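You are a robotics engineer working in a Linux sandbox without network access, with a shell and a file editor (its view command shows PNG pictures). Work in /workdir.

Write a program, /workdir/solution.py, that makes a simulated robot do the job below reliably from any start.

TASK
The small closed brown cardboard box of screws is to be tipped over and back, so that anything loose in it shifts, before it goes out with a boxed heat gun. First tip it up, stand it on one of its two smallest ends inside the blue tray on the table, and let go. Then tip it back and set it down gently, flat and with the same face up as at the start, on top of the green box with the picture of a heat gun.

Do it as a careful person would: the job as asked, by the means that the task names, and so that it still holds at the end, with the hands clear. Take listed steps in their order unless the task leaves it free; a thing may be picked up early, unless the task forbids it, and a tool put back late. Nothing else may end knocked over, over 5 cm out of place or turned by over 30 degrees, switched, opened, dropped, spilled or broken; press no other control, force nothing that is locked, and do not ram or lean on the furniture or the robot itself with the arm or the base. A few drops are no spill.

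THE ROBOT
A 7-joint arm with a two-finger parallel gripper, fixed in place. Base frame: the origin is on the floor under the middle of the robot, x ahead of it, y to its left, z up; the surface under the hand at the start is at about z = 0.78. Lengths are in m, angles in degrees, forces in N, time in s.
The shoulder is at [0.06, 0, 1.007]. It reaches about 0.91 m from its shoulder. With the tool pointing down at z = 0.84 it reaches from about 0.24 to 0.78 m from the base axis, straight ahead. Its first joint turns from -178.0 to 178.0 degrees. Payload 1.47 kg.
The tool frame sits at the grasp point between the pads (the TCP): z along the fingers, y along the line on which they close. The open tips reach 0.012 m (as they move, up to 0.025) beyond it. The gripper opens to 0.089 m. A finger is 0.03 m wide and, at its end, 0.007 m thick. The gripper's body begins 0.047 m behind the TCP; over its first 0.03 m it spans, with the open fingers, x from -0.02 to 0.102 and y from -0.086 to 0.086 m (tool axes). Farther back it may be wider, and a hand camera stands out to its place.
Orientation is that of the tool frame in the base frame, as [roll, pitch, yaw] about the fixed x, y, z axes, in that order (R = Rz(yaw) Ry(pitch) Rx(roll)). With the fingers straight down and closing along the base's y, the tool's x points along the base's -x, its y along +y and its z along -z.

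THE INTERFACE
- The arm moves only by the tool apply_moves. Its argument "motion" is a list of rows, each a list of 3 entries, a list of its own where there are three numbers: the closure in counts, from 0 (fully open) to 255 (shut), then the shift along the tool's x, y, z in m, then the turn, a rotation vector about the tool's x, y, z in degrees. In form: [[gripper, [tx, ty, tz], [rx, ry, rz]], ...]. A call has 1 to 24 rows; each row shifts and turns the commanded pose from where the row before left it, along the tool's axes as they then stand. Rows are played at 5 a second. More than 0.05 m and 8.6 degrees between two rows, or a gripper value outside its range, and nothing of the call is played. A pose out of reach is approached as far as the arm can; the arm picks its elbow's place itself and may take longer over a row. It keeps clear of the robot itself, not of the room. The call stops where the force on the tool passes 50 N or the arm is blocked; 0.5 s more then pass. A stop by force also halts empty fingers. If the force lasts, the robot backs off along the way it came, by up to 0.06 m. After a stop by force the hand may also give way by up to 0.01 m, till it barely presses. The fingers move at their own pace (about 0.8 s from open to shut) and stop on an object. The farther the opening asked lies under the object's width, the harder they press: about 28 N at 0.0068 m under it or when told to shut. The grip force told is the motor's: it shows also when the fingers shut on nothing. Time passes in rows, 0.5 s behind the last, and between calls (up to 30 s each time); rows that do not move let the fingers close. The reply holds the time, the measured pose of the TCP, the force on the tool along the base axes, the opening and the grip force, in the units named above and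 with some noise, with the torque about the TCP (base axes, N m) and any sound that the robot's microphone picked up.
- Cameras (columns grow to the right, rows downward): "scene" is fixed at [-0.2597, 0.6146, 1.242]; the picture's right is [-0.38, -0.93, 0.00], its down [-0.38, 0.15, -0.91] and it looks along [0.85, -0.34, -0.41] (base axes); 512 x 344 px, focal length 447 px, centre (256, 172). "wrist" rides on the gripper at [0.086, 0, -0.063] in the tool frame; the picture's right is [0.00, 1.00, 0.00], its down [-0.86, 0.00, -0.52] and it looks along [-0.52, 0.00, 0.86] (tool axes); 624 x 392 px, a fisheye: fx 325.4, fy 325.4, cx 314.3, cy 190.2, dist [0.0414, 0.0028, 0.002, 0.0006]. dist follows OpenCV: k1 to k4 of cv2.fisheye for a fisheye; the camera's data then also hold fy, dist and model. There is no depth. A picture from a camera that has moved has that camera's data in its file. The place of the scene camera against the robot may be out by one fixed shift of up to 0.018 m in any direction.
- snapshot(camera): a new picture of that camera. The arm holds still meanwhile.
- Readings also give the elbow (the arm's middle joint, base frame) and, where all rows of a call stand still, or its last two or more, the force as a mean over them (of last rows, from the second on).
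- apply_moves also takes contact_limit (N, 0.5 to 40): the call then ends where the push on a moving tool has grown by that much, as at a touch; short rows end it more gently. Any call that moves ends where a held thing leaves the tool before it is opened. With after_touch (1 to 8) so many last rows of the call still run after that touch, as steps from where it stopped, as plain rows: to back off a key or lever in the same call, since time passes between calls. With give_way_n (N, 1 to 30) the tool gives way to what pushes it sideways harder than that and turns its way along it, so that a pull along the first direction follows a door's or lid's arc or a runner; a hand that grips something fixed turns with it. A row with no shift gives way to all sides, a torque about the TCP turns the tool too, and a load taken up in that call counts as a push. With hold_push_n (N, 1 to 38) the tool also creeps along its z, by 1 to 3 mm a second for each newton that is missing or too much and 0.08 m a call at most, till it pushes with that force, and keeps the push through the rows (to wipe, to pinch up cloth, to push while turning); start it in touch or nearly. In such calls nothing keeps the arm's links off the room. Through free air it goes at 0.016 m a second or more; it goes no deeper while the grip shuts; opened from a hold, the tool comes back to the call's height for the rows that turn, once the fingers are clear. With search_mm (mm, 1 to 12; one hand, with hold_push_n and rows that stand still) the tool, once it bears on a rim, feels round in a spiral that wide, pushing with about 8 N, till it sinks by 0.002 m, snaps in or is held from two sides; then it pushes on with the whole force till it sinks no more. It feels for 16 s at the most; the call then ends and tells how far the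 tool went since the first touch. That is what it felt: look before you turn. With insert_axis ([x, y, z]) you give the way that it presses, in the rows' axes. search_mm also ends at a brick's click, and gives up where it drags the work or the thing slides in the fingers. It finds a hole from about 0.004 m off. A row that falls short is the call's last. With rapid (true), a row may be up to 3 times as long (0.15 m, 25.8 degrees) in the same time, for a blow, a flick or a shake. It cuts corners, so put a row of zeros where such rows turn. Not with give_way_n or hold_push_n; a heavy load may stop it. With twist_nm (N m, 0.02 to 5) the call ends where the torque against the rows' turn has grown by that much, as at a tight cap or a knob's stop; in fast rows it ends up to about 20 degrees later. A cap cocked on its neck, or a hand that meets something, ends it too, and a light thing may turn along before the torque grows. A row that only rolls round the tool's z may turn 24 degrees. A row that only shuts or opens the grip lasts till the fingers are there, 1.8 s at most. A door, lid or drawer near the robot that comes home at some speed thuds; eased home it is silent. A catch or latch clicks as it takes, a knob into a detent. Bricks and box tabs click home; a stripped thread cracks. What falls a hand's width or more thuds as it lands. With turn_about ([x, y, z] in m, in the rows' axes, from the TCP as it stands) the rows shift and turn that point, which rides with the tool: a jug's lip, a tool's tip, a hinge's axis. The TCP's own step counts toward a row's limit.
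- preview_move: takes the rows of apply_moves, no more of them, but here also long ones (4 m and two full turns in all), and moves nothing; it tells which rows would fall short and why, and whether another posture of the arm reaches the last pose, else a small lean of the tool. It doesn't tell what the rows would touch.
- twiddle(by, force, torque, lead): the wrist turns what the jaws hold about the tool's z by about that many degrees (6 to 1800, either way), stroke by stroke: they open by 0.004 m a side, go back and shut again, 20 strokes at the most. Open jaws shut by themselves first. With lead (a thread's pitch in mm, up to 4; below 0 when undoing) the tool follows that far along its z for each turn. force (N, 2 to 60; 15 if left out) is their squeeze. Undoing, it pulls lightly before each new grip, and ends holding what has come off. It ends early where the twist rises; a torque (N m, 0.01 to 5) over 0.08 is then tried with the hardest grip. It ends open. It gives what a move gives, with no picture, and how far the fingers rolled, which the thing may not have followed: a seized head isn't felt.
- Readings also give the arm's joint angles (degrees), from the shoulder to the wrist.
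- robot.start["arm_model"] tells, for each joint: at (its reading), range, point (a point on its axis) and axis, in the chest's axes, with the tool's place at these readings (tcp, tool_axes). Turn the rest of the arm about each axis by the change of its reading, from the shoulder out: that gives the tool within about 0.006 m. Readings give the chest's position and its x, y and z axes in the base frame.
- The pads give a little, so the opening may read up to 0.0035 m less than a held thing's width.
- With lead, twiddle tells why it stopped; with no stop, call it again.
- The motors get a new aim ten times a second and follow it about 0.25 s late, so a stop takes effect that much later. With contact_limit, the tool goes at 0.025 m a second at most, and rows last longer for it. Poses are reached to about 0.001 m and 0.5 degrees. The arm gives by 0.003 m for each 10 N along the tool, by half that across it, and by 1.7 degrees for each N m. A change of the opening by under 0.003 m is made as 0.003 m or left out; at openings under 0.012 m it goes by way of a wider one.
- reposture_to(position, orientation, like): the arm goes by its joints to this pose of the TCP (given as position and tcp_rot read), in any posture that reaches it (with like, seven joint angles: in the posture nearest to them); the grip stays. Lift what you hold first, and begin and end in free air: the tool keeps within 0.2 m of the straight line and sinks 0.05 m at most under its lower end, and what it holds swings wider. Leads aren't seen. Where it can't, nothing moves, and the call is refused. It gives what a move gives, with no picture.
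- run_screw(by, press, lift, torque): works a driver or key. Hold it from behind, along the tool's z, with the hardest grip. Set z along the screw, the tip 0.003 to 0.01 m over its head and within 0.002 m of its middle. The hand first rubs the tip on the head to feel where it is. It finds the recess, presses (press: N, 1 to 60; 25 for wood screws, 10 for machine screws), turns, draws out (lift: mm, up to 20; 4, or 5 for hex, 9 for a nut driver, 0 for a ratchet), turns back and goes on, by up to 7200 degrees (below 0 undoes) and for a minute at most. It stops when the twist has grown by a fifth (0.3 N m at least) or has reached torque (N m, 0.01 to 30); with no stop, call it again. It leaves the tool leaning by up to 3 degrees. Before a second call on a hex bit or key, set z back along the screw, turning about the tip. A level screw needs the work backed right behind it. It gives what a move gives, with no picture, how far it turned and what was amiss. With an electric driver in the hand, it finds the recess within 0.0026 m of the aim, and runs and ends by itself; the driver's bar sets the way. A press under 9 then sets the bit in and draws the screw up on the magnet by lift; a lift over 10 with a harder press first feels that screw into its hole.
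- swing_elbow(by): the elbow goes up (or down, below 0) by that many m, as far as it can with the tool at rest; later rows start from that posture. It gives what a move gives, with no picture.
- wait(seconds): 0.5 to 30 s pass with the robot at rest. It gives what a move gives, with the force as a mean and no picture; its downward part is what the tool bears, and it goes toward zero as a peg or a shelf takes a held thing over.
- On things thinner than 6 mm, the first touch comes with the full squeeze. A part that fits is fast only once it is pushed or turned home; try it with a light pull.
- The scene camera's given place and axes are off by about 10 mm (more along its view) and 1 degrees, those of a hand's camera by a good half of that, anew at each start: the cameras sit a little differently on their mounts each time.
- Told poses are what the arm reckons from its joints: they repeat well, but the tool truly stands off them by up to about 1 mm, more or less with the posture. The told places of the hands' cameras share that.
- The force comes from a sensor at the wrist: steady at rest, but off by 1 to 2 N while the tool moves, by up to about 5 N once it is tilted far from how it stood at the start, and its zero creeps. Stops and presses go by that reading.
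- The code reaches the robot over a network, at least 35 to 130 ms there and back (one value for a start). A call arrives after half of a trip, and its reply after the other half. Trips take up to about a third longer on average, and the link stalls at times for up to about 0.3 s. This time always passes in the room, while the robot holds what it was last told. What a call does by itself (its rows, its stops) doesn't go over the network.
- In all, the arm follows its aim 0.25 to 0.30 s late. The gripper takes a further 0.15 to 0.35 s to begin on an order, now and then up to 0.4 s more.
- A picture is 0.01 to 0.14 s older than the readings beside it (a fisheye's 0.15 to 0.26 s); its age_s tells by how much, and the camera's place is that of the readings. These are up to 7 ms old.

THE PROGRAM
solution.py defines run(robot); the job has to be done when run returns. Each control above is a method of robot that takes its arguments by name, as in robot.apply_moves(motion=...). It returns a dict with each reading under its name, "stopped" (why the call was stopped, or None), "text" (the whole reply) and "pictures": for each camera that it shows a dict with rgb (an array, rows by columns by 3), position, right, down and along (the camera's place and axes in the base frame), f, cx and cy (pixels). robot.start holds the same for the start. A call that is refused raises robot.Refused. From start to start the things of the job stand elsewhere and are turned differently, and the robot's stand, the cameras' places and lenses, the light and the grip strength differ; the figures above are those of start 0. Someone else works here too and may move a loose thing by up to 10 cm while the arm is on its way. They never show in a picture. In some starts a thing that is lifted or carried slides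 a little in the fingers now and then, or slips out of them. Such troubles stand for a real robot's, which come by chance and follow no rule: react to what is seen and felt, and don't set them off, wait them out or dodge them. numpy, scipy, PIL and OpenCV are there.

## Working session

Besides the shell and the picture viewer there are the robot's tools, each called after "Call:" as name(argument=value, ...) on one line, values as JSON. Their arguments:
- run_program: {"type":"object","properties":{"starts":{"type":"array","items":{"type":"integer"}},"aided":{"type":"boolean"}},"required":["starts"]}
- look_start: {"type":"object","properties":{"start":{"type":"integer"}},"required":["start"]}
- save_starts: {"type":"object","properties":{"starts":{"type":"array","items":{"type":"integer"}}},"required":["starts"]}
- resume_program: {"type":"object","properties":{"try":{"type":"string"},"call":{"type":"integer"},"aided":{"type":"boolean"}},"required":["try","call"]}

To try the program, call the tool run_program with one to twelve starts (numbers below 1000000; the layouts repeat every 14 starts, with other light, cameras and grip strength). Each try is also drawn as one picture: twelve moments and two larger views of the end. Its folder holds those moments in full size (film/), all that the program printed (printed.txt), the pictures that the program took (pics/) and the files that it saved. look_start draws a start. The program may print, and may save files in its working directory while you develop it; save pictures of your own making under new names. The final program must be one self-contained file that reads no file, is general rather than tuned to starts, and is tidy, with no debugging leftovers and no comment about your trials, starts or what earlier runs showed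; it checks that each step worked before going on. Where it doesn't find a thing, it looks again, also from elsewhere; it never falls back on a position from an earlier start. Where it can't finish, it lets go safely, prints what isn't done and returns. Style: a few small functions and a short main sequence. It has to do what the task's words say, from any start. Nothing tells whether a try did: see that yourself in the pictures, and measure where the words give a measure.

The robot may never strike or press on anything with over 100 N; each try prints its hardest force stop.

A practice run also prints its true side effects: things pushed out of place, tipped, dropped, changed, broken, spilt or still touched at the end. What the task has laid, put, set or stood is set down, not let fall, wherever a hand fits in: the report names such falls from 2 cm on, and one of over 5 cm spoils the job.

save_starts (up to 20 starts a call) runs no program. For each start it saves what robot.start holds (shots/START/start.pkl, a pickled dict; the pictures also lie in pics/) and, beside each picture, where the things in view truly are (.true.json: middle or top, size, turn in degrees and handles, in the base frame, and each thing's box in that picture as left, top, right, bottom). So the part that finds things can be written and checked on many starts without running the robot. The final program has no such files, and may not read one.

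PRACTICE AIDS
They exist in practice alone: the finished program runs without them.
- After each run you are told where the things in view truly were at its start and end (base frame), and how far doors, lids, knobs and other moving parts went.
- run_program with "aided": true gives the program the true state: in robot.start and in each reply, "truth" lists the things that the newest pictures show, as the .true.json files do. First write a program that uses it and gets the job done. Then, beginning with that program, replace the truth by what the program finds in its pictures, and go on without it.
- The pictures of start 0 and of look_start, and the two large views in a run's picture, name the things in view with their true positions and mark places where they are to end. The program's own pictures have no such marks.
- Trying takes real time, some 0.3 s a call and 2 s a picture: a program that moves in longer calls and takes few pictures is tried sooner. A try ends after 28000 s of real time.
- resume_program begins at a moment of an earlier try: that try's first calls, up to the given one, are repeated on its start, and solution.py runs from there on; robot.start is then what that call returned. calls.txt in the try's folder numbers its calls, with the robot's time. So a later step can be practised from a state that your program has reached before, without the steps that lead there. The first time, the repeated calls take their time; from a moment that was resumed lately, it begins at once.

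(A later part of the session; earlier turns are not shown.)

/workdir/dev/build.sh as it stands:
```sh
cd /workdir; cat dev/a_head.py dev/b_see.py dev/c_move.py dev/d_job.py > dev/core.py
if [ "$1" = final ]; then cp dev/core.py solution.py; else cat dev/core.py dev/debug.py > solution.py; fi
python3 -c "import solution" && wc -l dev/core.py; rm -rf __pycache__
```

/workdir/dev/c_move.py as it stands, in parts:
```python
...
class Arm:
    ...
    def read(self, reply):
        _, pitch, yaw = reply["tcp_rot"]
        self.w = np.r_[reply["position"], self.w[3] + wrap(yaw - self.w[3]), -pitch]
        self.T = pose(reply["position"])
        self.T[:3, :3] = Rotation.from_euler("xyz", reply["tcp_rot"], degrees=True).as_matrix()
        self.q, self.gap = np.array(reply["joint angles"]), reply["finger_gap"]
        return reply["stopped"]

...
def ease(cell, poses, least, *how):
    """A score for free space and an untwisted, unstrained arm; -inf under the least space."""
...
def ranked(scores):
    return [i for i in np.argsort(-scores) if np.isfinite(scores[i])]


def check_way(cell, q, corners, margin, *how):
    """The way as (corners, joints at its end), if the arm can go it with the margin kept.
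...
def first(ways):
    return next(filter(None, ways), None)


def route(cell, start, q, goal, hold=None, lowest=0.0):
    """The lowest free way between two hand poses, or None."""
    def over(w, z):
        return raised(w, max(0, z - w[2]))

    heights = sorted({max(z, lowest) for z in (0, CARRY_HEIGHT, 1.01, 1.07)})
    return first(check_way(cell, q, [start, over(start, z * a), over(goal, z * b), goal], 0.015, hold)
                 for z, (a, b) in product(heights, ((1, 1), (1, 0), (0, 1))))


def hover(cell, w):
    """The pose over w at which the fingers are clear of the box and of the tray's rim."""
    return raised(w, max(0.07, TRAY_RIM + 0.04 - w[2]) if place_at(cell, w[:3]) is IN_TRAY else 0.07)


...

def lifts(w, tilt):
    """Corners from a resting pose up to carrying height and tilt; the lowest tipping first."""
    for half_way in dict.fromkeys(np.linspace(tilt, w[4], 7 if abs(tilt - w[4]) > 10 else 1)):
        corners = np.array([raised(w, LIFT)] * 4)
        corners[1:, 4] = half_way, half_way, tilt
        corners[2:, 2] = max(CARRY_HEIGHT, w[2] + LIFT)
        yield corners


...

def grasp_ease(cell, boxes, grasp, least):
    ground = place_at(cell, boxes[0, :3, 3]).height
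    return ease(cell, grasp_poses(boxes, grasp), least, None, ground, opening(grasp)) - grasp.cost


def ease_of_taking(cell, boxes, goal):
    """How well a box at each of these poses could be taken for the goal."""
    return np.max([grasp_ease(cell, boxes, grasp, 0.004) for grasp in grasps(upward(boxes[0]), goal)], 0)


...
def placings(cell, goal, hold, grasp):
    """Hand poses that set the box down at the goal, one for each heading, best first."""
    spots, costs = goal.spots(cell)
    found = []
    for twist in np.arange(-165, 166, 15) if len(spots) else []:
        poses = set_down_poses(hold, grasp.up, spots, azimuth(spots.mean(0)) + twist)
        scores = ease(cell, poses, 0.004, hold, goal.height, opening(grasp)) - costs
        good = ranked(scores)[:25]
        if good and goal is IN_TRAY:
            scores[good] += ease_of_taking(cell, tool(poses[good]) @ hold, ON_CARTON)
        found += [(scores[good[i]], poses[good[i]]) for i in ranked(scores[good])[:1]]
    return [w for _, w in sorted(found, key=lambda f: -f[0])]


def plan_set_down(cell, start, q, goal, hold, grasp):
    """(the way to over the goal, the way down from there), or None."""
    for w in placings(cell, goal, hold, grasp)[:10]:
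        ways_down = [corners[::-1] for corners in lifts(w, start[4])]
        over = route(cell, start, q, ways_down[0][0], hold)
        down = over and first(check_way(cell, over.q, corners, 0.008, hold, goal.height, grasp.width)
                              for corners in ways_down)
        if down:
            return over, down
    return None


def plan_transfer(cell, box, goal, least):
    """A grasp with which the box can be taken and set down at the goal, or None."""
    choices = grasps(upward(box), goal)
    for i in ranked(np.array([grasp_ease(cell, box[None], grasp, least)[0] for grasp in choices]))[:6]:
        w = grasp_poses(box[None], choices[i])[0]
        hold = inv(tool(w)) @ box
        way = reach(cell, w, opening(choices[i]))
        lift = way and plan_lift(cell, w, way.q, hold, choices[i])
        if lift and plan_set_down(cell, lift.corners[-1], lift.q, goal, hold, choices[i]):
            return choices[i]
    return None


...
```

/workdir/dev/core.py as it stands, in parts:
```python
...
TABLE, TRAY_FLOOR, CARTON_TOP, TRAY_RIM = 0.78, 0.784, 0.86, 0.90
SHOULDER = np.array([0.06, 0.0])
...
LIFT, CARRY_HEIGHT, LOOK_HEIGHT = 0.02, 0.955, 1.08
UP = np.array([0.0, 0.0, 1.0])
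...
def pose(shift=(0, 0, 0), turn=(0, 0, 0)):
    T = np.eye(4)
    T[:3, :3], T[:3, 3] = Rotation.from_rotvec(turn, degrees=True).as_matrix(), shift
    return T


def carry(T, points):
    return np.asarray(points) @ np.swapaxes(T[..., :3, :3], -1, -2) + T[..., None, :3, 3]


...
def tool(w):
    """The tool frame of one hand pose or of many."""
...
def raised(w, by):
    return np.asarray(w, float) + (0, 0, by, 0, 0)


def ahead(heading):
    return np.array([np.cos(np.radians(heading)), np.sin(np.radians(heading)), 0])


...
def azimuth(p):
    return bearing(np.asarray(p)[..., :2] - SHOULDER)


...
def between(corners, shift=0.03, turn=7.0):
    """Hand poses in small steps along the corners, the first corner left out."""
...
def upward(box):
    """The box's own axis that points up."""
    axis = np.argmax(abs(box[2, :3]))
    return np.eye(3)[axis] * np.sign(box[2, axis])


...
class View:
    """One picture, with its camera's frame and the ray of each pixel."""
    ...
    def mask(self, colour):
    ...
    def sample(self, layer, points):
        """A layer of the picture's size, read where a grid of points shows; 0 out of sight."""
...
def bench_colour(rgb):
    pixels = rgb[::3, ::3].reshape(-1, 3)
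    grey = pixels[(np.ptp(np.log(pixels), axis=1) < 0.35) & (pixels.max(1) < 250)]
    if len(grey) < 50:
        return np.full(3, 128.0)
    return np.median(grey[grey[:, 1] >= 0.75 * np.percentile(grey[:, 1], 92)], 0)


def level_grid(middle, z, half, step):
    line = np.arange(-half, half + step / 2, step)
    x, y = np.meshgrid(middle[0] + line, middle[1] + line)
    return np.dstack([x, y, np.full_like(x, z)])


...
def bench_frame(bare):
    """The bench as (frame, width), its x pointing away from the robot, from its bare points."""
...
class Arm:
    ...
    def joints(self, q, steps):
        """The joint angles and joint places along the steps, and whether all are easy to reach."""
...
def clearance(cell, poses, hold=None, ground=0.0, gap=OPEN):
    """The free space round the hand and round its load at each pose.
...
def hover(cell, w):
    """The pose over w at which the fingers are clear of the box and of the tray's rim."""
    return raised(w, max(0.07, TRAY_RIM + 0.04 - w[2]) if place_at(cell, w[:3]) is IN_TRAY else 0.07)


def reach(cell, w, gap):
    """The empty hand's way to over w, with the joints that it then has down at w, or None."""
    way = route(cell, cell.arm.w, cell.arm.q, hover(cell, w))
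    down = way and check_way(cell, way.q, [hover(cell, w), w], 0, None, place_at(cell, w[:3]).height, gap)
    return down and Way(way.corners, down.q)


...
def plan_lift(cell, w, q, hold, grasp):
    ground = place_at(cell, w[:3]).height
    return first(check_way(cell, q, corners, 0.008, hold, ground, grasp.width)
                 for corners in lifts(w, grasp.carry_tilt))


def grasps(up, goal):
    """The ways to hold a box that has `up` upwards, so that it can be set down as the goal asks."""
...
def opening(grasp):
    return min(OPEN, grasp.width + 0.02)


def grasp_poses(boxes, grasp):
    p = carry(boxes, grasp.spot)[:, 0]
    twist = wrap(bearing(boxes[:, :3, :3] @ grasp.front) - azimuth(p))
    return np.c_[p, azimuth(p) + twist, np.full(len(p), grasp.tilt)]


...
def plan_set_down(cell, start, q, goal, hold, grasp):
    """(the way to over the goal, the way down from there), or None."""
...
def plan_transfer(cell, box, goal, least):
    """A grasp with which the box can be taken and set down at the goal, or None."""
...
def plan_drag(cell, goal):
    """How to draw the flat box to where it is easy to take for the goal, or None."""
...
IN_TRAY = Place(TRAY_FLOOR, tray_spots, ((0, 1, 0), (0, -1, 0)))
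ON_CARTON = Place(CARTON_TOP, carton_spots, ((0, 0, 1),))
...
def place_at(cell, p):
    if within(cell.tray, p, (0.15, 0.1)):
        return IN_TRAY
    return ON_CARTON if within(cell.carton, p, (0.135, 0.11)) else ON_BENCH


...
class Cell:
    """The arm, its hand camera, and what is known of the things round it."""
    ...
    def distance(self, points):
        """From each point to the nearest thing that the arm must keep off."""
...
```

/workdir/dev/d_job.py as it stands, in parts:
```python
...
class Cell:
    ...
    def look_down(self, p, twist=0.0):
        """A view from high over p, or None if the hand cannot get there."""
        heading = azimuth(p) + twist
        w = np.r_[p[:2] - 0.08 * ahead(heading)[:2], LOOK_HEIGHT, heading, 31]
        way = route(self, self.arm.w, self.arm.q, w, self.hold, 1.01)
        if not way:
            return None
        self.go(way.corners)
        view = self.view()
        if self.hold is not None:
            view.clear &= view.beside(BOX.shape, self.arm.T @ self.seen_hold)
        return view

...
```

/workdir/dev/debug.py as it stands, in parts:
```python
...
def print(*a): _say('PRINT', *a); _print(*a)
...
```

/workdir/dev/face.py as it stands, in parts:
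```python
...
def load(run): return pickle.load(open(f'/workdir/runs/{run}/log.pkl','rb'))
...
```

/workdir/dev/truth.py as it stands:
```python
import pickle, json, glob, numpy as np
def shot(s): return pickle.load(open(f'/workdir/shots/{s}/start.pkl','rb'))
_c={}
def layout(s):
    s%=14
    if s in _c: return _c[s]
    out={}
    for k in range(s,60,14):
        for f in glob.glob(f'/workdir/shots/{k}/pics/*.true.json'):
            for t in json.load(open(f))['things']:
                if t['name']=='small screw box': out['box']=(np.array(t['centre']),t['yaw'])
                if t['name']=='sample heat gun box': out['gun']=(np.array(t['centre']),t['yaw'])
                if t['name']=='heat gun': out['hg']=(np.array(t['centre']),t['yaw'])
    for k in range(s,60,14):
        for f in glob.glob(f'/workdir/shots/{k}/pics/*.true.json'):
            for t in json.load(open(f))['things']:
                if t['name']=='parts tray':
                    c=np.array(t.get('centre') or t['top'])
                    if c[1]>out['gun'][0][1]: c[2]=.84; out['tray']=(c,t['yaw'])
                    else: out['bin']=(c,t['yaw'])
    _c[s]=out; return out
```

```bash
cd /workdir && cat > dev/plan_test.py <<'E'
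import sys, time
sys.path.insert(0,'/workdir/dev')
import core
from core import *
from truth import *
np.set_printoptions(suppress=True, precision=3, linewidth=200)
FAR={}
class R:
    def __init__(s,k): s.start=shot(k)
HG={6:((-0.047,0.861,0.816),-65)}
def make(k, rng=None):
    L=layout(k); c=Cell(R(k%14))
    c.tray=pose(L['tray'][0],L['tray'][1]*UP); c.carton=pose(L['gun'][0],L['gun'][1]*UP); c.box=pose(L['box'][0],L['box'][1]*UP); c.box[2,3]=0.7975
    n=(L['bin'][0][:2]@ahead(45)[:2]) if 'bin' in L else (L['tray'][0][:2]@ahead(45)[:2])
    n=BENCH.get(k%14,n)
    c.bench=(pose(n*ahead(45),45*UP),0.38)
    g=c.grid; c.bare=abs(g@ahead(45)-n-0*g[...,2])<0.185
    for T,h in ((c.tray,(.17,.12)),(c.carton,(.145,.12))): c.bare&=~np.all(abs(carry(inv(T),g)[...,:2])<h,-1)
    pts=[]
    if 'hg' in L:
        T=pose(L['hg'][0],L['hg'][1]*UP)
        pts+=list(carry(T,np.array(list(product(np.arange(-.12,.121,.01),np.arange(-.1,.101,.01),(-.016,.014,.034))))))
        c.bare&=~np.all(abs(carry(inv(T),g)[...,:2])<(.13,.11),-1)
    c.clutter=cKDTree(np.array(pts).reshape(-1,3))
    return c
BENCH={}
import pickle,os
if os.path.exists('/workdir/dev/bench.pkl'): BENCH=pickle.load(open('/workdir/dev/bench.pkl','rb'))
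def look(c):
    p=c.box[:3,3]; h=azimuth(p); w=np.r_[p[:2]-0.08*ahead(h)[:2],1.08,h,31]
    c.arm.w=w; c.arm.q=c.arm.joints(np.array([h,0,0,110,0,40,0.]),[w]*8)[0][-1]
def sim(c,goals=(IN_TRAY,ON_CARTON)):
    look(c); log=[]
    for goal in goals:
        for _ in range(5):
            flat=upward(c.box)[2]!=0
            l0=0.003 if place_at(c,c.box[:3,3]) is IN_TRAY else 0.01
            targets=[p for p in dict.fromkeys((goal,IN_TRAY)) if grasps(upward(c.box),p)]
            done=None
            for target,least in product(targets,(l0,0.002)):
                g=plan_transfer(c,c.box,target,least)
                if g:
                    w=grasp_poses(c.box[None],g)[0]; hold=inv(tool(w))@c.box; way=reach(c,w,opening(g)); lift=plan_lift(c,w,way.q,hold,g)
                    over,down=plan_set_down(c,lift.corners[-1],lift.q,target,hold,g)
                    e=down.corners[-1]; c.box=tool(raised(e,-LIFT))@hold; c.arm.w=hover(c,raised(e,-LIFT)); c.arm.q=c.arm.joints(down.q,[c.arm.w]*3)[0][-1]
                    log.append('T%s(%+.0f>%+.0f up%.0f dn%.0f z%.2f tw%+.0f>%+.0f)'%('' if least>0.002 else '!',g.tilt,e[4],abs(lift.corners[1,4]-g.carry_tilt),abs(down.corners[1,4]-g.carry_tilt),over.corners[:,2].max(),w[3]-azimuth(w),e[3]-azimuth(e)))
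                    done=target is goal; break
                press=flat and least>0.002 and plan_drag(c,target)
                if press:
                    cs=press[1]; c.box=tool(cs[-1])@inv(tool(cs[0]))@c.box; look(c); done=False
                    log.append('D(%.2f %+.0f)'%(norm(cs[1,:2]-cs[0,:2]),cs[2,3]-cs[0,3])); break
            if done is None: return False,log
            if done: break
        else: return False,log
    return True,log
if __name__=='__main__':
    for k in range(14):
        c=make(k); t=time.time(); ok,log=sim(c); print(k,ok,'%.1fs'%(time.time()-t),' '.join(log),flush=True)
E
export OMP_NUM_THREADS=1; grep -h bench_frame runs/008_*/trace.txt | awk 'NR%6==0' | cut -c1-90 | sort | uniq | head -20; python3 - <<'E'
import sys; sys.path.insert(0,'/workdir/dev')
from truth import *
for k in range(14):
    L=layout(k); print(k,{n:(round((v[0][0]+v[0][1])/2**.5,3),round((v[0][1]-v[0][0])/2**.5,3),v[1]) for n,v in L.items()})
E
```

```text
bench_frame () -> (T([ 0.2739 -0.0789  0.    ] rv[  0.    0.  -16.1]), 0.070)  0.0s
bench_frame () -> (T([0.3589 0.3553 0.    ] rv[ 0.   0.  44.7]), 0.390)  0.0s
bench_frame () -> (T([0.3618 0.3665 0.    ] rv[ 0.   0.  45.4]), 0.390)  0.0s
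bench_frame () -> (T([0.3929 0.399  0.    ] rv[ 0.   0.  45.4]), 0.380)  0.0s
bench_frame () -> (T([0.3934 0.3985 0.    ] rv[ 0.   0.  45.4]), 0.380)  0.0s
bench_frame () -> (T([0.4256 0.437  0.    ] rv[ 0.   0.  45.8]), 0.380)  0.0s
bench_frame () -> (T([0.4292 0.4264 0.    ] rv[ 0.   0.  44.8]), 0.390)  0.0s
bench_frame () -> (T([0.4316 0.4311 0.    ] rv[ 0.  0. 45.]), 0.380)  0.0s
bench_frame () -> (T([0.4322 0.4304 0.    ] rv[ 0.   0.  44.9]), 0.380)  0.0s
bench_frame () -> (T([0.4339 0.4287 0.    ] rv[ 0.   0.  44.7]), 0.380)  0.0s
0 {'box': (np.float64(0.605), np.float64(0.194), 61.0), 'gun': (np.float64(0.554), np.float64(-0.38), 56.0), 'tray': (np.float64(0.568), np.float64(-0.076), -152.0)}
1 {'box': (np.float64(0.651), np.float64(0.116), 6.0), 'gun': (np.float64(0.54), np.float64(-0.52), -135.0), 'tray': (np.float64(0.519), np.float64(-0.146), -99.0)}
2 {'box': (np.float64(0.442), np.float64(0.144), -77.0), 'gun': (np.float64(0.421), np.float64(-0.435), 43.0), 'tray': (np.float64(0.456), np.float64(-0.169), 60.0)}
3 {'box': (np.float64(0.551), np.float64(0.203), 57.0), 'gun': (np.float64(0.633), np.float64(-0.35), -135.0), 'tray': (np.float64(0.616), np.float64(-0.064), 22.0)}
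4 {'box': (np.float64(0.491), np.float64(0.303), -37.0), 'gun': (np.float64(0.54), np.float64(-0.236), -135.0), 'hg': (np.float64(0.526), np.float64(0.642), -65.0), 'tray': (np.float64(0.559), np.float64(0.096), -129.0), 'bin': (np.float64(0.54), np.float64(-0.536), -43.0)}
5 {'box': (np.float64(0.479), np.float64(0.186), 178.0), 'gun': (np.float64(0.471), np.float64(-0.484), -140.0), 'tray': (np.float64(0.463), np.float64(-0.095), -97.0), 'bin': (np.float64(0.49), np.float64(-0.771), -43.0)}
6 {'box': (np.float64(0.58), np.float64(0.402), -135.0), 'gun': (np.float64(0.59), np.float64(-0.158), -135.0), 'tray': (np.float64(0.636), np.float64(0.138), -61.0), 'bin': (np.float64(0.59), np.float64(-0.458), -43.0)}
7 {'box': (np.float64(0.48), np.float64(0.356), -135.0), 'gun': (np.float64(0.49), np.float64(-0.204), -135.0), 'tray': (np.float64(0.454), np.float64(0.132), -107.0), 'bin': (np.float64(0.49), np.float64(-0.504), -43.0)}
8 {'box': (np.float64(0.455), np.float64(0.251), -71.0), 'gun': (np.float64(0.445), np.float64(-0.35), -135.0), 'tray': (np.float64(0.525), np.float64(-0.063), -39.0)}
9 {'box': (np.float64(0.471), np.float64(0.148), -137.0), 'gun': (np.float64(0.54), np.float64(-0.438), -135.0), 'tray': (np.float64(0.624), np.float64(-0.144), -39.0)}
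10 {'box': (np.float64(0.656), np.float64(0.119), 73.0), 'gun': (np.float64(0.515), np.float64(-0.465), 48.0), 'tray': (np.float64(0.482), np.float64(-0.131), -136.0)}
11 {'box': (np.float64(0.58), np.float64(0.403), -135.0), 'gun': (np.float64(0.59), np.float64(-0.157), -135.0), 'tray': (np.float64(0.525), np.float64(0.15), -51.0), 'bin': (np.float64(0.59), np.float64(-0.457), -43.0)}
12 {'box': (np.float64(0.604), np.float64(0.266), 57.0), 'gun': (np.float64(0.534), np.float64(-0.284), 44.0), 'tray': (np.float64(0.59), np.float64(0.036), -44.0), 'bin': (np.float64(0.59), np.float64(-0.564), -43.0)}
13 {'box': (np.float64(0.53), np.float64(0.253), -66.0), 'gun': (np.float64(0.54), np.float64(-0.263), -135.0), 'tray': (np.float64(0.503), np.float64(0.021), -151.0)}
```

```bash
cd /workdir && export OMP_NUM_THREADS=1; grep -n bench_frame runs/008_*/trace.txt | awk '!/  4[3-6]\.[0-9]* *\]\), 0\.(3[6-9]|40)/' | cut -c1-140 | head -20; python3 - <<'E'
import sys,glob; sys.path.insert(0,'/workdir/dev')
from face import *
from truth import layout
B={}
for r in sorted(glob.glob('/workdir/runs/006_*')):
    k=int(r.split('start')[1]); L=pickle.load(open(r+'/log.pkl','rb'))
    try: pics=[l[2]['pictures']['wrist'] for l in L if l[0]=='snapshot' and 'wrist' in l[2]['pictures']]
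    except Exception as e: print(r,e,type(L)); continue
    white=bench_colour(np.vstack([View(p).rgb for p in pics[:2]]))
    g=level_grid(SHOULDER,TABLE,1.0,0.01); bare=np.zeros(g.shape[:2],bool)
    for p in pics:
        v=View(p,white=white); bare|=(v.sample(v.mask('grey'),g)>0.9)&(norm(g[...,:2]-v.camera[:2,3],axis=2)<0.5)&(norm(g[...,:2]-SHOULDER,axis=2)>0.3)
    f,w=bench_frame(g[bare]); B[k%14]=float(norm(f[:2,3])); print(k,k%14,round(B[k%14],3),round(w,2))
B.setdefault(0,0.57); B.setdefault(13,0.55)
pickle.dump(B,open('/workdir/dev/bench.pkl','wb'))
E
```

```text
runs/008_start12/trace.txt:11:bench_frame () -> (T([0.4312 0.4314 0.    ] rv[ 0.  0. 45.]), 0.380)  0.0s
runs/008_start12/trace.txt:26:bench_frame () -> (T([0.4315 0.4311 0.    ] rv[ 0.  0. 45.]), 0.380)  0.0s
runs/008_start33/trace.txt:33:bench_frame () -> (T([0.3606 0.3607 0.    ] rv[ 0.  0. 45.]), 0.380)  0.0s
runs/008_start33/trace.txt:39:bench_frame () -> (T([0.3573 0.3569 0.    ] rv[ 0.  0. 45.]), 0.390)  0.0s
runs/008_start4/trace.txt:11:bench_frame () -> (T([ 0.2236 -0.1118  0.    ] rv[  0.    0.  -26.6]), 0.100)  0.0s
runs/008_start6/trace.txt:11:bench_frame () -> (T([0.33   0.3347 0.    ] rv[ 0.   0.  45.4]), 0.100)  0.0s
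runs/008_start6/trace.txt:12:bench_frame () -> (T([0.4316 0.4311 0.    ] rv[ 0.  0. 45.]), 0.380)  0.0s
runs/008_start6/trace.txt:20:bench_frame () -> (T([0.4317 0.431  0.    ] rv[ 0.  0. 45.]), 0.380)  0.0s
runs/008_start7/trace.txt:11:bench_frame () -> (T([ 0.2739 -0.0789  0.    ] rv[  0.    0.  -16.1]), 0.070)  0.0s
runs/008_start7/trace.txt:12:bench_frame () -> (T([0.3608 0.3604 0.    ] rv[ 0.  0. 45.]), 0.380)  0.0s
/workdir/runs/006_start20 0 <class 'list'>
/workdir/runs/006_start21 0 <class 'list'>
/workdir/runs/006_start29 0 <class 'list'>
/workdir/runs/006_start30 0 <class 'list'>
/workdir/runs/006_start31 0 <class 'list'>
/workdir/runs/006_start32 0 <class 'list'>Traceback (most recent call last):
  File "<stdin>", line 6, in <module>
FileNotFoundError: [Errno 2] No such file or directory: '/workdir/runs/006_start33/log.pkl'
```

```bash
cd /workdir && export OMP_NUM_THREADS=1; python3 - <<'E'
import sys,glob,os; sys.path.insert(0,'/workdir/dev')
from face import *
B={}
for r in sorted(glob.glob('/workdir/runs/006_*/log.pkl')):
    k=int(r.split('start')[1].split('/')[0]); L=pickle.load(open(r,'rb'))
    pics=[]
    def walk(o):
        if isinstance(o,dict):
            if 'rgb' in o:
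                if 'dist' in o: pics.append(o)
            else: [walk(v) for v in o.values()]
        elif isinstance(o,(list,tuple)): [walk(v) for v in o]
    walk(L)
    white=bench_colour(np.vstack([View(p).rgb for p in pics[1:3]]))
    g=level_grid(SHOULDER,TABLE,1.0,0.01); bare=np.zeros(g.shape[:2],bool)
    for p in pics[1:]:
        v=View(p,white=white); bare|=(v.sample(v.mask('grey'),g)>0.9)&(norm(g[...,:2]-v.camera[:2,3],axis=2)<0.5)&(norm(g[...,:2]-SHOULDER,axis=2)>0.3)
    f,w=bench_frame(g[bare]); B[k%14]=float(norm(f[:2,3])); print(k,k%14,round(B[k%14],3),round(w,2),end=' | ')
B.setdefault(0,0.57); B.setdefault(13,0.56); B.setdefault(5,0.51)
pickle.dump(B,open('/workdir/dev/bench.pkl','wb'))
E
echo; python3 dev/plan_test.py
```

```text
20 6 0.605 0.39 | 21 7 0.51 0.38 | 29 1 0.56 0.38 | 30 2 0.505 0.39 | 31 3 0.6 0.38 | 32 4 0.565 0.37 | 36 8 0.525 0.41 | 37 9 0.555 0.39 | 38 10 0.565 0.39 | 39 11 0.605 0.39 | 40 12 0.61 0.38 | 
0 True 2.9s T(+38>-53 up0 dn0 z0.95 tw+86>-153) T(+15>+15 up0 dn0 z0.95 tw+117>+47) T(+45>-45 up30 dn0 z0.95 tw-43>-132)
1 True 4.9s D(0.06 -30) T(+52>-38 up0 dn30 z0.95 tw+1>+2) T(-38>+53 up30 dn0 z0.95 tw+2>+0)
2 True 1.9s T(+52>-38 up0 dn30 z0.95 tw-60>-1) T(-45>+45 up15 dn0 z0.95 tw-1>+16)
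3 True 1.8s T(+52>-38 up0 dn15 z0.95 tw-106>-65) T(-38>+53 up15 dn0 z0.95 tw-65>+0)
4 True 0.9s T(+52>-38 up0 dn15 z0.95 tw-31>-48) T(-30>+60 up30 dn0 z0.95 tw-48>-49)
5 True 0.7s T(-30>+60 up0 dn15 z0.95 tw+15>+71) T(-38>+52 up15 dn0 z0.95 tw-109>+0)
6 True 3.4s D(0.07 -45) T(+52>-38 up0 dn15 z0.95 tw+2>+96) T(-30>+60 up30 dn0 z0.95 tw+96>+79)
7 True 3.6s D(0.06 -45) T(+38>-53 up0 dn0 z0.95 tw-2>+48) T(-38>+53 up15 dn0 z1.01 tw+48>-47)
8 True 0.9s T(+52>-38 up0 dn15 z0.95 tw-64>-47) T(-30>+60 up30 dn0 z1.01 tw-47>+49)
9 True 2.9s T(+52>-38 up0 dn15 z0.95 tw-119>-96) T(-30>+60 up30 dn0 z0.95 tw-96>+33)
10 True 1.1s T(+52>-38 up0 dn15 z0.95 tw-79>-33) T(-38>+53 up15 dn0 z0.95 tw-33>-16)
11 True 3.2s D(0.04 -75) T(+52>-38 up0 dn15 z0.95 tw-28>-75) T(-38>+52 up15 dn0 z0.95 tw-75>-0)
12 True 4.5s D(0.07 -75) T(+52>-38 up0 dn15 z0.95 tw-8>-120) T(-38>+53 up15 dn0 z1.07 tw-120>-32)
13 True 1.0s T(+52>-38 up0 dn15 z1.07 tw-54>+16) T(-30>+60 up30 dn0 z0.95 tw+16>+33)
```

```bash
cd /workdir && export OMP_NUM_THREADS=1; cat > dev/why.py <<'E'
import sys; sys.path.insert(0,'/workdir/dev')
import plan_test, core
from plan_test import *
def cw(cell,q,corners,margin,*how):
    steps=np.array([corners[0],*between(corners,0.012,4)]); free=clearance(cell,steps,*how)
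    need=np.minimum(margin,np.minimum(free[0],np.maximum(free[-1],0.004))-0.003)
    angles,places,easy=cell.arm.joints(q,between(corners)); fa=cell.distance(np.linspace(places[:,3],places[:,5],6)).min()
    r=_cw(cell,q,corners,margin,*how); A=np.array(angles)
    print('  ','ok ' if r else 'NO ',np.array(corners[0]).round(2),'->',np.array(corners[-1]).round(2),'zmax %.2f'%np.array(corners)[:,2].max(),'free',free.min(0),'need',need,'easy',easy,'fa %.3f'%fa, '' if easy else (A.min(0).round(),A.max(0).round()))
    return r
_cw=core.check_way; core.check_way=cw
c=make(int(sys.argv[1])); print(c.arm.model['range'].tolist()); print(sim(c))
E
python3 dev/why.py 13 | head -24 | cut -c1-250; python3 dev/why.py 0 | awk '!s[$0]++' | sed -n '1,40p' | cut -c1-250
```

```text
[[-175.0, 175.0], [-116.0, 118.0], [-175.0, 175.0], [-3.0, 181.0], [-175.0, 175.0], [-95.0, 178.0], [-175.0, 175.0]]
   ok  [ 0.18  0.48  1.08 76.21 31.  ] -> [ 0.17  0.54  0.88 24.   52.5 ] zmax 1.08 free [0.048] need [0.015] easy True fa 0.203 
   ok  [ 0.17  0.54  0.88 24.   52.5 ] -> [ 0.17  0.54  0.81 24.   52.5 ] zmax 0.88 free [0.025] need [0.] easy True fa 0.157 
   ok  [ 0.17  0.54  0.83 24.   52.5 ] -> [ 0.17  0.54  0.96 24.   52.5 ] zmax 0.95 free [0.027 0.03 ] need [0.008 0.008] easy True fa 0.186 
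   NO  [ 0.17  0.54  0.96 24.   52.5 ] -> [ 0.32  0.33  0.96 67.86 52.5 ] zmax 0.95 free [0.034 0.027] need [0.015 0.015] easy False fa 0.236 (array([  33.,  -28.,  -48.,  129., -198.,   -6.,  112.]), array([ 98.,   3.,  46., 145., -76.,  48., 173.])
   NO  [ 0.17  0.54  0.96 24.   52.5 ] -> [ 0.32  0.33  0.96 67.86 52.5 ] zmax 0.95 free [0.034 0.027] need [0.015 0.015] easy False fa 0.236 (array([  33.,  -28.,  -48.,  129., -198.,   -6.,  112.]), array([ 98.,   3.,  46., 145., -76.,  48., 173.])
   NO  [ 0.17  0.54  0.96 24.   52.5 ] -> [ 0.32  0.33  0.96 67.86 52.5 ] zmax 0.95 free [0.034 0.027] need [0.015 0.015] easy False fa 0.236 (array([  33.,  -28.,  -48.,  129., -198.,   -6.,  112.]), array([ 98.,   3.,  46., 145., -76.,  48., 173.])
   NO  [ 0.17  0.54  0.96 24.   52.5 ] -> [ 0.32  0.33  0.96 67.86 52.5 ] zmax 0.95 free [0.034 0.027] need [0.015 0.015] easy False fa 0.236 (array([  33.,  -28.,  -48.,  129., -198.,   -6.,  112.]), array([ 98.,   3.,  46., 145., -76.,  48., 173.])
   NO  [ 0.17  0.54  0.96 24.   52.5 ] -> [ 0.32  0.33  0.96 67.86 52.5 ] zmax 0.95 free [0.034 0.027] need [0.015 0.015] easy False fa 0.236 (array([  33.,  -28.,  -48.,  129., -198.,   -6.,  112.]), array([ 98.,   3.,  46., 145., -76.,  48., 173.])
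   NO  [ 0.17  0.54  0.96 24.   52.5 ] -> [ 0.32  0.33  0.96 67.86 52.5 ] zmax 0.95 free [0.034 0.027] need [0.015 0.015] easy False fa 0.236 (array([  33.,  -28.,  -48.,  129., -198.,   -6.,  112.]), array([ 98.,   3.,  46., 145., -76.,  48., 173.])
   NO  [ 0.17  0.54  0.96 24.   52.5 ] -> [ 0.32  0.33  0.96 67.86 52.5 ] zmax 1.01 free [0.047 0.04 ] need [0.015 0.015] easy False fa 0.184 (array([ 40., -45., -55., 118., -71., -21.,  23.]), array([ 90.,   9.,  48., 162., -63.,  60., 113.]))
   NO  [ 0.17  0.54  0.96 24.   52.5 ] -> [ 0.32  0.33  0.96 67.86 52.5 ] zmax 1.01 free [0.047 0.036] need [0.015 0.015] easy False fa 0.250 (array([  30.,  -29.,  -54.,  118., -181.,   -7.,   98.]), array([ 99.,   9.,  48., 147., -66.,  60., 152.])
   NO  [ 0.17  0.54  0.96 24.   52.5 ] -> [ 0.32  0.33  0.96 67.86 52.5 ] zmax 1.01 free [0.047 0.04 ] need [0.015 0.015] easy False fa 0.231 (array([  32.,  -32.,  -66.,  128., -134.,  -18.,   93.]), array([100.,   3.,  46., 148., -74.,  48., 114.])
   ok  [ 0.17  0.54  0.96 24.   52.5 ] -> [ 0.32  0.33  0.96 67.86 52.5 ] zmax 1.07 free [0.047 0.04 ] need [0.015 0.015] easy True fa 0.176 
   NO  [ 0.32  0.33  0.96 67.86 52.5 ] -> [  0.32   0.33   0.88  67.86 -37.5 ] zmax 0.95 free [-0.015  0.021] need [0.008 0.008] easy False fa 0.089 (array([  78.,  -20., -108.,   55., -139., -110.,   -0.]), array([135.,  76., -57., 168., -37., -24.,
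   ok  [ 0.32  0.33  0.96 67.86 52.5 ] -> [  0.32   0.33   0.88  67.86 -37.5 ] zmax 0.95 free [0.011 0.021] need [0.008 0.008] easy True fa 0.148 
   ok  [ 0.18  0.48  1.08 76.21 31.  ] -> [ 0.17  0.54  0.88 24.   52.5 ] zmax 1.08 free [0.048] need [0.015] easy True fa 0.203 
   ok  [ 0.17  0.54  0.88 24.   52.5 ] -> [ 0.17  0.54  0.81 24.   52.5 ] zmax 0.88 free [0.025] need [0.] easy True fa 0.157 
   ok  [ 0.17  0.54  0.83 24.   52.5 ] -> [ 0.17  0.54  0.96 24.   52.5 ] zmax 0.95 free [0.027 0.03 ] need [0.008 0.008] easy True fa 0.186 
   NO  [ 0.17  0.54  0.96 24.   52.5 ] -> [ 0.32  0.33  0.96 67.86 52.5 ] zmax 0.95 free [0.034 0.027] need [0.015 0.015] easy False fa 0.236 (array([  33.,  -28.,  -48.,  129., -198.,   -6.,  112.]), array([ 98.,   3.,  46., 145., -76.,  48., 173.])
   NO  [ 0.17  0.54  0.96 24.   52.5 ] -> [ 0.32  0.33  0.96 67.86 52.5 ] zmax 0.95 free [0.034 0.027] need [0.015 0.015] easy False fa 0.236 (array([  33.,  -28.,  -48.,  129., -198.,   -6.,  112.]), array([ 98.,   3.,  46., 145., -76.,  48., 173.])
   NO  [ 0.17  0.54  0.96 24.   52.5 ] -> [ 0.32  0.33  0.96 67.86 52.5 ] zmax 0.95 free [0.034 0.027] need [0.015 0.015] easy False fa 0.236 (array([  33.,  -28.,  -48.,  129., -198.,   -6.,  112.]), array([ 98.,   3.,  46., 145., -76.,  48., 173.])
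   NO  [ 0.17  0.54  0.96 24.   52.5 ] -> [ 0.32  0.33  0.96 67.86 52.5 ] zmax 0.95 free [0.034 0.027] need [0.015 0.015] easy False fa 0.236 (array([  33.,  -28.,  -48.,  129., -198.,   -6.,  112.]), array([ 98.,   3.,  46., 145., -76.,  48., 173.])
   NO  [ 0.17  0.54  0.96 24.   52.5 ] -> [ 0.32  0.33  0.96 67.86 52.5 ] zmax 0.95 free [0.034 0.027] need [0.015 0.015] easy False fa 0.236 (array([  33.,  -28.,  -48.,  129., -198.,   -6.,  112.]), array([ 98.,   3.,  46., 145., -76.,  48., 173.])
[[-175.0, 175.0], [-116.0, 118.0], [-175.0, 175.0], [-3.0, 181.0], [-175.0, 175.0], [-95.0, 178.0], [-175.0, 175.0]]
   ok  [ 0.26  0.49  1.08 67.76 31.  ] -> [  0.32   0.55   0.88 151.    37.5 ] zmax 1.08 free [0.041] need [0.015] easy True fa 0.177 
   ok  [  0.32   0.55   0.88 151.    37.5 ] -> [  0.32   0.55   0.81 151.    37.5 ] zmax 0.88 free [0.025] need [0.] easy True fa 0.131 
   ok  [  0.32   0.55   0.83 151.    37.5 ] -> [  0.32   0.55   0.96 151.    37.5 ] zmax 0.95 free [0.027 0.03 ] need [0.008 0.008] easy True fa 0.174 
   ok  [  0.32   0.55   0.96 151.    37.5 ] -> [   0.44    0.36    0.96 -108.62   37.5 ] zmax 0.95 free [0.001 0.027] need [0.001 0.015] easy True fa 0.122 
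   ok  [   0.44    0.36    0.96 -108.62   37.5 ] -> [   0.44    0.36    0.88 -108.62  -52.5 ] zmax 0.95 free [0.001 0.021] need [-0.002  0.008] easy True fa 0.122 
   ok  [   0.44    0.36    0.94 -108.62  -52.5 ] -> [   0.44    0.36    0.94 -108.62  -37.5 ] zmax 0.94 free [0.023] need [0.015] easy True fa 0.221 
   ok  [   0.44    0.36    0.94 -108.62  -37.5 ] -> [   0.44    0.36    0.86 -108.62  -37.5 ] zmax 0.94 free [0.02] need [0.] easy True fa 0.167 
   NO  [   0.44    0.36    0.88 -108.62  -37.5 ] -> [   0.44    0.36    0.96 -108.62   52.5 ] zmax 0.95 free [-0.042  0.021] need [0.001 0.008] easy False fa 0.083 (array([ 54.,   7., -40.,   4.,   0.,  21., 105.]), array([ 81.,  81., -32., 133.,  54
   NO  [   0.44    0.36    0.88 -108.62  -37.5 ] -> [   0.44    0.36    0.96 -108.62   52.5 ] zmax 0.95 free [-0.042  0.021] need [0.001 0.008] easy False fa 0.092 (array([ 47.,   7., -40., -17.,   6.,  21., 104.]), array([ 81.,  87., -32., 133.,  55
   NO  [   0.44    0.36    0.88 -108.62  -37.5 ] -> [   0.44    0.36    0.96 -108.62   52.5 ] zmax 0.95 free [-0.042  0.021] need [0.001 0.008] easy False fa 0.094 (array([ 61.,   7., -40.,  29.,   1.,  21., 104.]), array([ 81.,  64., -32., 133.,  55
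   NO  [   0.44    0.36    0.88 -108.62  -37.5 ] -> [   0.44    0.36    0.96 -108.62   52.5 ] zmax 0.95 free [-0.042  0.021] need [0.001 0.008] easy False fa 0.094 (array([ 61.,   7., -42.,  28.,   1.,  21., 103.]), array([ 81.,  65., -32., 133.,  56
   NO  [   0.44    0.36    0.88 -108.62  -37.5 ] -> [   0.44    0.36    0.96 -108.62   52.5 ] zmax 0.95 free [-0.042  0.022] need [0.001 0.008] easy False fa 0.096 (array([ 57.,   7., -42.,  15.,   3.,  21., 102.]), array([ 83.,  73., -32., 133.,  57
   NO  [   0.44    0.36    0.88 -108.62  -37.5 ] -> [   0.44    0.36    0.96 -108.62   52.5 ] zmax 0.95 free [-0.042  0.023] need [0.001 0.008] easy False fa 0.094 (array([ 59.,  -1., -40.,  22.,   0.,  21., 100.]), array([ 81.,  67., -32., 134.,  60
   NO  [   0.44    0.36    0.88 -108.62  -37.5 ] -> [   0.44    0.36    0.96 -108.62   52.5 ] zmax 0.95 free [-0.042  0.027] need [0.001 0.008] easy False fa 0.092 (array([ 57.,  -5., -32.,  14.,  -1.,  20.,  94.]), array([ 75.,  72., -27., 135.,  65
   NO  [   0.44    0.36    0.94 -108.62  -52.5 ] -> [ 0.44  0.36  0.94 71.38 37.5 ] zmax 0.94 free [0.013] need [0.015] easy True fa 0.221 
   ok  [   0.44    0.36    0.94 -108.62  -52.5 ] -> [ 0.44  0.36  0.94 71.38 37.5 ] zmax 0.95 free [0.023] need [0.015] easy True fa 0.224 
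   ok  [ 0.44  0.36  0.94 71.38 37.5 ] -> [ 0.44  0.36  0.86 71.38 37.5 ] zmax 0.94 free [0.02] need [0.] easy True fa 0.167 
   NO  [ 0.44  0.36  0.88 71.38 37.5 ] -> [  0.44   0.36   0.96  71.38 -52.5 ] zmax 0.95 free [-0.042  0.021] need [0.001 0.008] easy False fa 0.083 (array([ 55.,  10., -59.,   7.,   6.,  24., -79.]), array([ 98.,  78., -37., 133.,  60., 145., -37.])
   NO  [ 0.44  0.36  0.88 71.38 37.5 ] -> [  0.44   0.36   0.96  71.38 -52.5 ] zmax 0.95 free [-0.042  0.021] need [0.001 0.008] easy False fa 0.092 (array([ 47.,  10., -59., -13.,  14.,  24., -79.]), array([ 98.,  84., -41., 133.,  60., 154., -37.])
   NO  [ 0.44  0.36  0.88 71.38 37.5 ] -> [  0.44   0.36   0.96  71.38 -52.5 ] zmax 0.95 free [-0.042  0.021] need [0.001 0.008] easy False fa 0.095 (array([ 64.,  10., -59.,  29.,   6.,  24., -79.]), array([ 98.,  66., -47., 133.,  60., 132., -40.])
   NO  [ 0.44  0.36  0.88 71.38 37.5 ] -> [  0.44   0.36   0.96  71.38 -52.5 ] zmax 0.95 free [-0.042  0.021] need [0.001 0.008] easy False fa 0.095 (array([ 63.,  10., -61.,  28.,   6.,  24., -80.]), array([ 99.,  67., -47., 133.,  61., 132., -40.])
   NO  [ 0.44  0.36  0.88 71.38 37.5 ] -> [  0.44   0.36   0.96  71.38 -52.5 ] zmax 0.95 free [-0.042  0.022] need [0.001 0.008] easy False fa 0.093 (array([ 47.,  10., -67., -12.,  11.,  24., -81.]), array([104.,  83., -37., 133.,  62., 153., -37.])
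   NO  [ 0.44  0.36  0.88 71.38 37.5 ] -> [  0.44   0.36   0.96  71.38 -52.5 ] zmax 0.95 free [-0.042  0.023] need [0.001 0.008] easy False fa 0.096 (array([ 59.,  -1., -67.,  18.,   9.,  24., -83.]), array([108.,  71., -41., 133.,  65., 140., -39.])
   NO  [ 0.44  0.36  0.88 71.38 37.5 ] -> [  0.44   0.36   0.96  71.38 -52.5 ] zmax 0.95 free [-0.042  0.027] need [0.001 0.008] easy False fa 0.091 (array([ 59.,  -7., -53.,  21.,   1.,  19., -87.]), array([ 96.,  68., -37., 136.,  67., 135., -36.])
   ok  [   0.44    0.36    0.94 -108.62  -52.5 ] -> [   0.44    0.36    0.94 -108.62  -45.  ] zmax 0.94 free [0.023] need [0.015] easy True fa 0.221 
   ok  [   0.44    0.36    0.94 -108.62  -45.  ] -> [   0.44    0.36    0.86 -108.62  -45.  ] zmax 0.94 free [0.02] need [0.] easy True fa 0.164 
   NO  [   0.44    0.36    0.88 -108.62  -45.  ] -> [   0.44    0.36    0.96 -108.62   45.  ] zmax 0.95 free [-0.022  0.021] need [0.001 0.008] easy False fa 0.096 (array([ 59.,   7., -41.,  23.,   7.,  20.,  83.]), array([ 82.,  67., -32., 134.,  77
   NO  [   0.44    0.36    0.88 -108.62  -45.  ] -> [   0.44    0.36    0.96 -108.62   45.  ] zmax 0.95 free [-0.022  0.021] need [0.001 0.008] easy False fa 0.097 (array([ 60.,   7., -41.,  24.,   8.,  20.,  83.]), array([ 82.,  66., -32., 134.,  77
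   NO  [   0.44    0.36    0.88 -108.62  -45.  ] -> [   0.44    0.36    0.96 -108.62   45.  ] zmax 0.95 free [-0.022  0.021] need [0.001 0.008] easy False fa 0.098 (array([ 60.,   7., -42.,  25.,   8.,  20.,  83.]), array([ 82.,  66., -32., 134.,  78
   NO  [   0.44    0.36    0.88 -108.62  -45.  ] -> [   0.44    0.36    0.96 -108.62   45.  ] zmax 0.95 free [-0.022  0.021] need [0.001 0.008] easy False fa 0.098 (array([ 60.,   7., -44.,  25.,   8.,  20.,  82.]), array([ 84.,  66., -32., 134.,  78
   NO  [   0.44    0.36    0.88 -108.62  -45.  ] -> [   0.44    0.36    0.96 -108.62   45.  ] zmax 0.95 free [-0.022  0.022] need [0.001 0.008] easy False fa 0.098 (array([ 60.,   3., -44.,  25.,   8.,  20.,  81.]), array([ 84.,  66., -32., 134.,  79
   NO  [   0.44    0.36    0.88 -108.62  -45.  ] -> [   0.44    0.36    0.96 -108.62   45.  ] zmax 0.95 free [-0.022  0.023] need [0.001 0.008] easy False fa 0.098 (array([ 59.,  -4., -38.,  25.,   5.,  20.,  78.]), array([ 80.,  65., -32., 134.,  82
   NO  [   0.44    0.36    0.88 -108.62  -45.  ] -> [   0.44    0.36    0.96 -108.62   45.  ] zmax 0.95 free [-0.022  0.027] need [0.001 0.008] easy False fa 0.098 (array([ 58.,  -5., -32.,  25.,  -0.,  19.,  72.]), array([ 75.,  65., -25., 137.,  88
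   ok  [   0.44    0.36    0.94 -108.62  -52.5 ] -> [   0.44    0.37    0.94 -108.62  -30.  ] zmax 0.94 free [0.023] need [0.015] easy True fa 0.222 
   ok  [   0.44    0.37    0.94 -108.62  -30.  ] -> [   0.44    0.37    0.86 -108.62  -30.  ] zmax 0.94 free [0.02] need [0.] easy True fa 0.169 
   NO  [   0.44    0.37    0.88 -108.62  -30.  ] -> [   0.44    0.37    0.96 -108.62   60.  ] zmax 0.95 free [-0.06   0.021] need [0.001 0.008] easy False fa 0.084 (array([ 50.,   8., -36., -13.,  -2.,  26., 122.]), array([ 78.,  94., -31., 130.,  35
   NO  [   0.44    0.37    0.88 -108.62  -30.  ] -> [   0.44    0.37    0.96 -108.62   60.  ] zmax 0.95 free [-0.06   0.021] need [0.001 0.008] easy False fa 0.088 (array([ 55.,   8., -37.,   6.,  -4.,  26., 122.]), array([ 84.,  78., -31., 130.,  36
   NO  [   0.44    0.37    0.88 -108.62  -30.  ] -> [   0.44    0.37    0.96 -108.62   60.  ] zmax 0.95 free [-0.06   0.021] need [0.001 0.008] easy False fa 0.092 (array([ 46.,   8., -39., -22.,   1.,  26., 122.]), array([ 78.,  90., -32., 130.,  36
   NO  [   0.44    0.37    0.88 -108.62  -30.  ] -> [   0.44    0.37    0.96 -108.62   60.  ] zmax 0.95 free [-0.06   0.021] need [0.001 0.008] easy False fa 0.095 (array([ 61.,   8., -37.,  30.,  -0.,  26., 121.]), array([ 78.,  64., -32., 130.,  36Exception ignored on flushing sys.stdout:
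BrokenPipeError: [Errno 32] Broken pipe
```

```bash
cd /workdir && export OMP_NUM_THREADS=1; python3 - <<'E'
p='dev/c_move.py'; s=open(p).read()
a=s.index('def route('); b=s.index('def hover(')
s=s[:a]+'''def route(cell, start, q, goal, hold=None, heights=(0, CARRY_HEIGHT, 1.01, 1.07)):
    """The lowest free way between two hand poses, or None."""
    rises = dict.fromkeys((max(0, z * a - start[2]), max(0, z * b - goal[2]))
                          for z in heights for a, b in ((1, 1), (1, 0), (0, 1)))
    return first(check_way(cell, q, [start, raised(start, a), raised(goal, b), goal], 0.015, hold)
                 for a, b in rises)


'''+s[b:]
s=s.replace('''def lifts(w, tilt):
    """Corners from a resting pose up to carrying height and tilt; the lowest tipping first."""
    for half_way in dict.fromkeys(np.linspace(tilt, w[4], 7 if abs(tilt - w[4]) > 10 else 1)):
        corners = np.array([raised(w, LIFT)] * 4)
        corners[1:, 4] = half_way, half_way, tilt
        corners[2:, 2] = max(CARRY_HEIGHT, w[2] + LIFT)
        yield corners
''','''def carried(poses, tilt):
    """The poses taken up to carrying height and tilt."""
    poses = np.array(poses)
    poses[..., 2], poses[..., 4] = np.maximum(CARRY_HEIGHT, poses[..., 2] + LIFT), tilt
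    return poses


def lifts(w, tilt):
    """Ways from a resting pose up to carrying height and tilt; first those that tip lowest."""
    for half_way in np.linspace(tilt, w[4], 7 if abs(tilt - w[4]) > 10 else 1):
        low = raised(w, LIFT)
        yield np.array([low, [*low[:4], half_way], carried(w, half_way), carried(w, tilt)])
''')
s=s.replace('''def grasp_ease(cell, boxes, grasp, least):
    ground = place_at(cell, boxes[0, :3, 3]).height
    return ease(cell, grasp_poses(boxes, grasp), least, None, ground, opening(grasp)) - grasp.cost
''','''def stop_ease(cell, poses, grasp, least, hold=None):
    """The ease of poses at which the box is taken or set down, and of carrying it over them."""
    ground = place_at(cell, poses[:, :3].mean(0)).height
    return (ease(cell, poses, least, hold, ground, opening(grasp)) - grasp.cost
            + 0.5 * ease(cell, carried(poses, grasp.carry_tilt), 0.01, None, 0, grasp.width))
''')
s=s.replace("np.max([grasp_ease(cell, boxes, grasp, 0.004) for grasp in grasps(upward(boxes[0]), goal)], 0)","np.max([stop_ease(cell, grasp_poses(boxes, grasp), grasp, 0.004)\n                   for grasp in grasps(upward(boxes[0]), goal)], 0)")
s=s.replace("scores = ease(cell, poses, 0.004, hold, goal.height, opening(grasp)) - costs","scores = stop_ease(cell, poses, grasp, 0.004, hold) - costs")
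s=s.replace('''    for i in ranked(np.array([grasp_ease(cell, box[None], grasp, least)[0] for grasp in choices]))[:6]:
        w = grasp_poses(box[None], choices[i])[0]
        hold = inv(tool(w)) @ box
''','''    poses = [grasp_poses(box[None], grasp) for grasp in choices]
    for i in ranked(np.hstack([stop_ease(cell, w, grasp, least) for w, grasp in zip(poses, choices)]))[:6]:
        w = poses[i][0]
        hold = inv(tool(w)) @ box
''')
s=s.replace('''    for w in placings(cell, goal, hold, grasp)[:10]:
        ways_down = [corners[::-1] for corners in lifts(w, start[4])]
        over = route(cell, start, q, ways_down[0][0], hold)
        down = over and first(check_way(cell, over.q, corners, 0.008, hold, goal.height, grasp.width)
                              for corners in ways_down)
''','''    for heights, w in product(([0], [1.01, 1.07]), placings(cell, goal, hold, grasp)[:10]):
        over = route(cell, start, q, carried(w, start[4]), hold, heights)
        down = over and first(check_way(cell, over.q, corners[::-1], 0.008, hold, goal.height, grasp.width)
                              for corners in lifts(w, start[4]))
''')
open(p,'w').write(s)
p='dev/d_job.py'; s=open(p).read()
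s=s.replace("route(self, self.arm.w, self.arm.q, w, self.hold, 1.01)","route(self, self.arm.w, self.arm.q, w, self.hold, (1.01, 1.07))")
open(p,'w').write(s)
E
sh dev/build.sh; python3 dev/plan_test.py
```

```text
1045 dev/core.py
0 True 1.5s T(+38>-53 up0 dn0 z0.95 tw+86>+31) T(-38>+53 up15 dn0 z0.95 tw+31>-0)
1 True 6.4s D(0.06 -30) T(+52>-38 up0 dn30 z0.95 tw+1>+2) T(-38>+53 up30 dn0 z0.95 tw+2>+0)
2 True 1.4s T(+52>-38 up0 dn15 z0.95 tw-60>-107) T(-38>+52 up15 dn0 z0.95 tw-107>+16)
3 True 0.7s T(+30>-60 up0 dn0 z0.95 tw-106>-65) T(-38>+52 up15 dn0 z0.95 tw-65>+0)
4 True 1.2s T(+52>-38 up0 dn15 z0.95 tw-31>-48) T(-30>+60 up30 dn0 z0.95 tw-48>-49)
5 True 0.9s T(+30>-60 up0 dn0 z0.95 tw+16>+79) T(-38>+52 up15 dn0 z0.95 tw+79>+0)
6 True 4.0s D(0.07 -45) T(+52>-38 up0 dn15 z0.95 tw+0>-90) T(-30>+60 up30 dn0 z0.95 tw-90>-16)
7 True 4.8s D(0.06 -45) T(+38>-53 up0 dn0 z0.95 tw-2>+48) T(-38>+53 up15 dn0 z0.95 tw+48>+47)
8 True 1.2s T(+52>-38 up0 dn15 z0.95 tw-64>-46) T(-30>+60 up30 dn0 z0.95 tw-46>-16)
9 True 0.8s T(+45>-45 up0 dn15 z0.95 tw-119>-81) T(-30>+60 up30 dn0 z0.95 tw-81>-30)
10 True 1.3s T(+52>-38 up0 dn15 z0.95 tw-79>-33) T(-38>+53 up15 dn0 z0.95 tw-33>-16)
11 True 4.4s D(0.04 -75) T(+52>-38 up0 dn15 z0.95 tw-28>-75) T(-38>+52 up15 dn0 z0.95 tw-75>-0)
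12 True 3.9s D(0.07 -75) T(+52>-38 up0 dn15 z0.95 tw-8>-59) T(-30>+60 up30 dn0 z0.95 tw-59>+33)
13 True 1.5s T(+52>-38 up0 dn15 z0.95 tw-54>-61) T(-30>+60 up30 dn0 z0.95 tw-61>-47)
```

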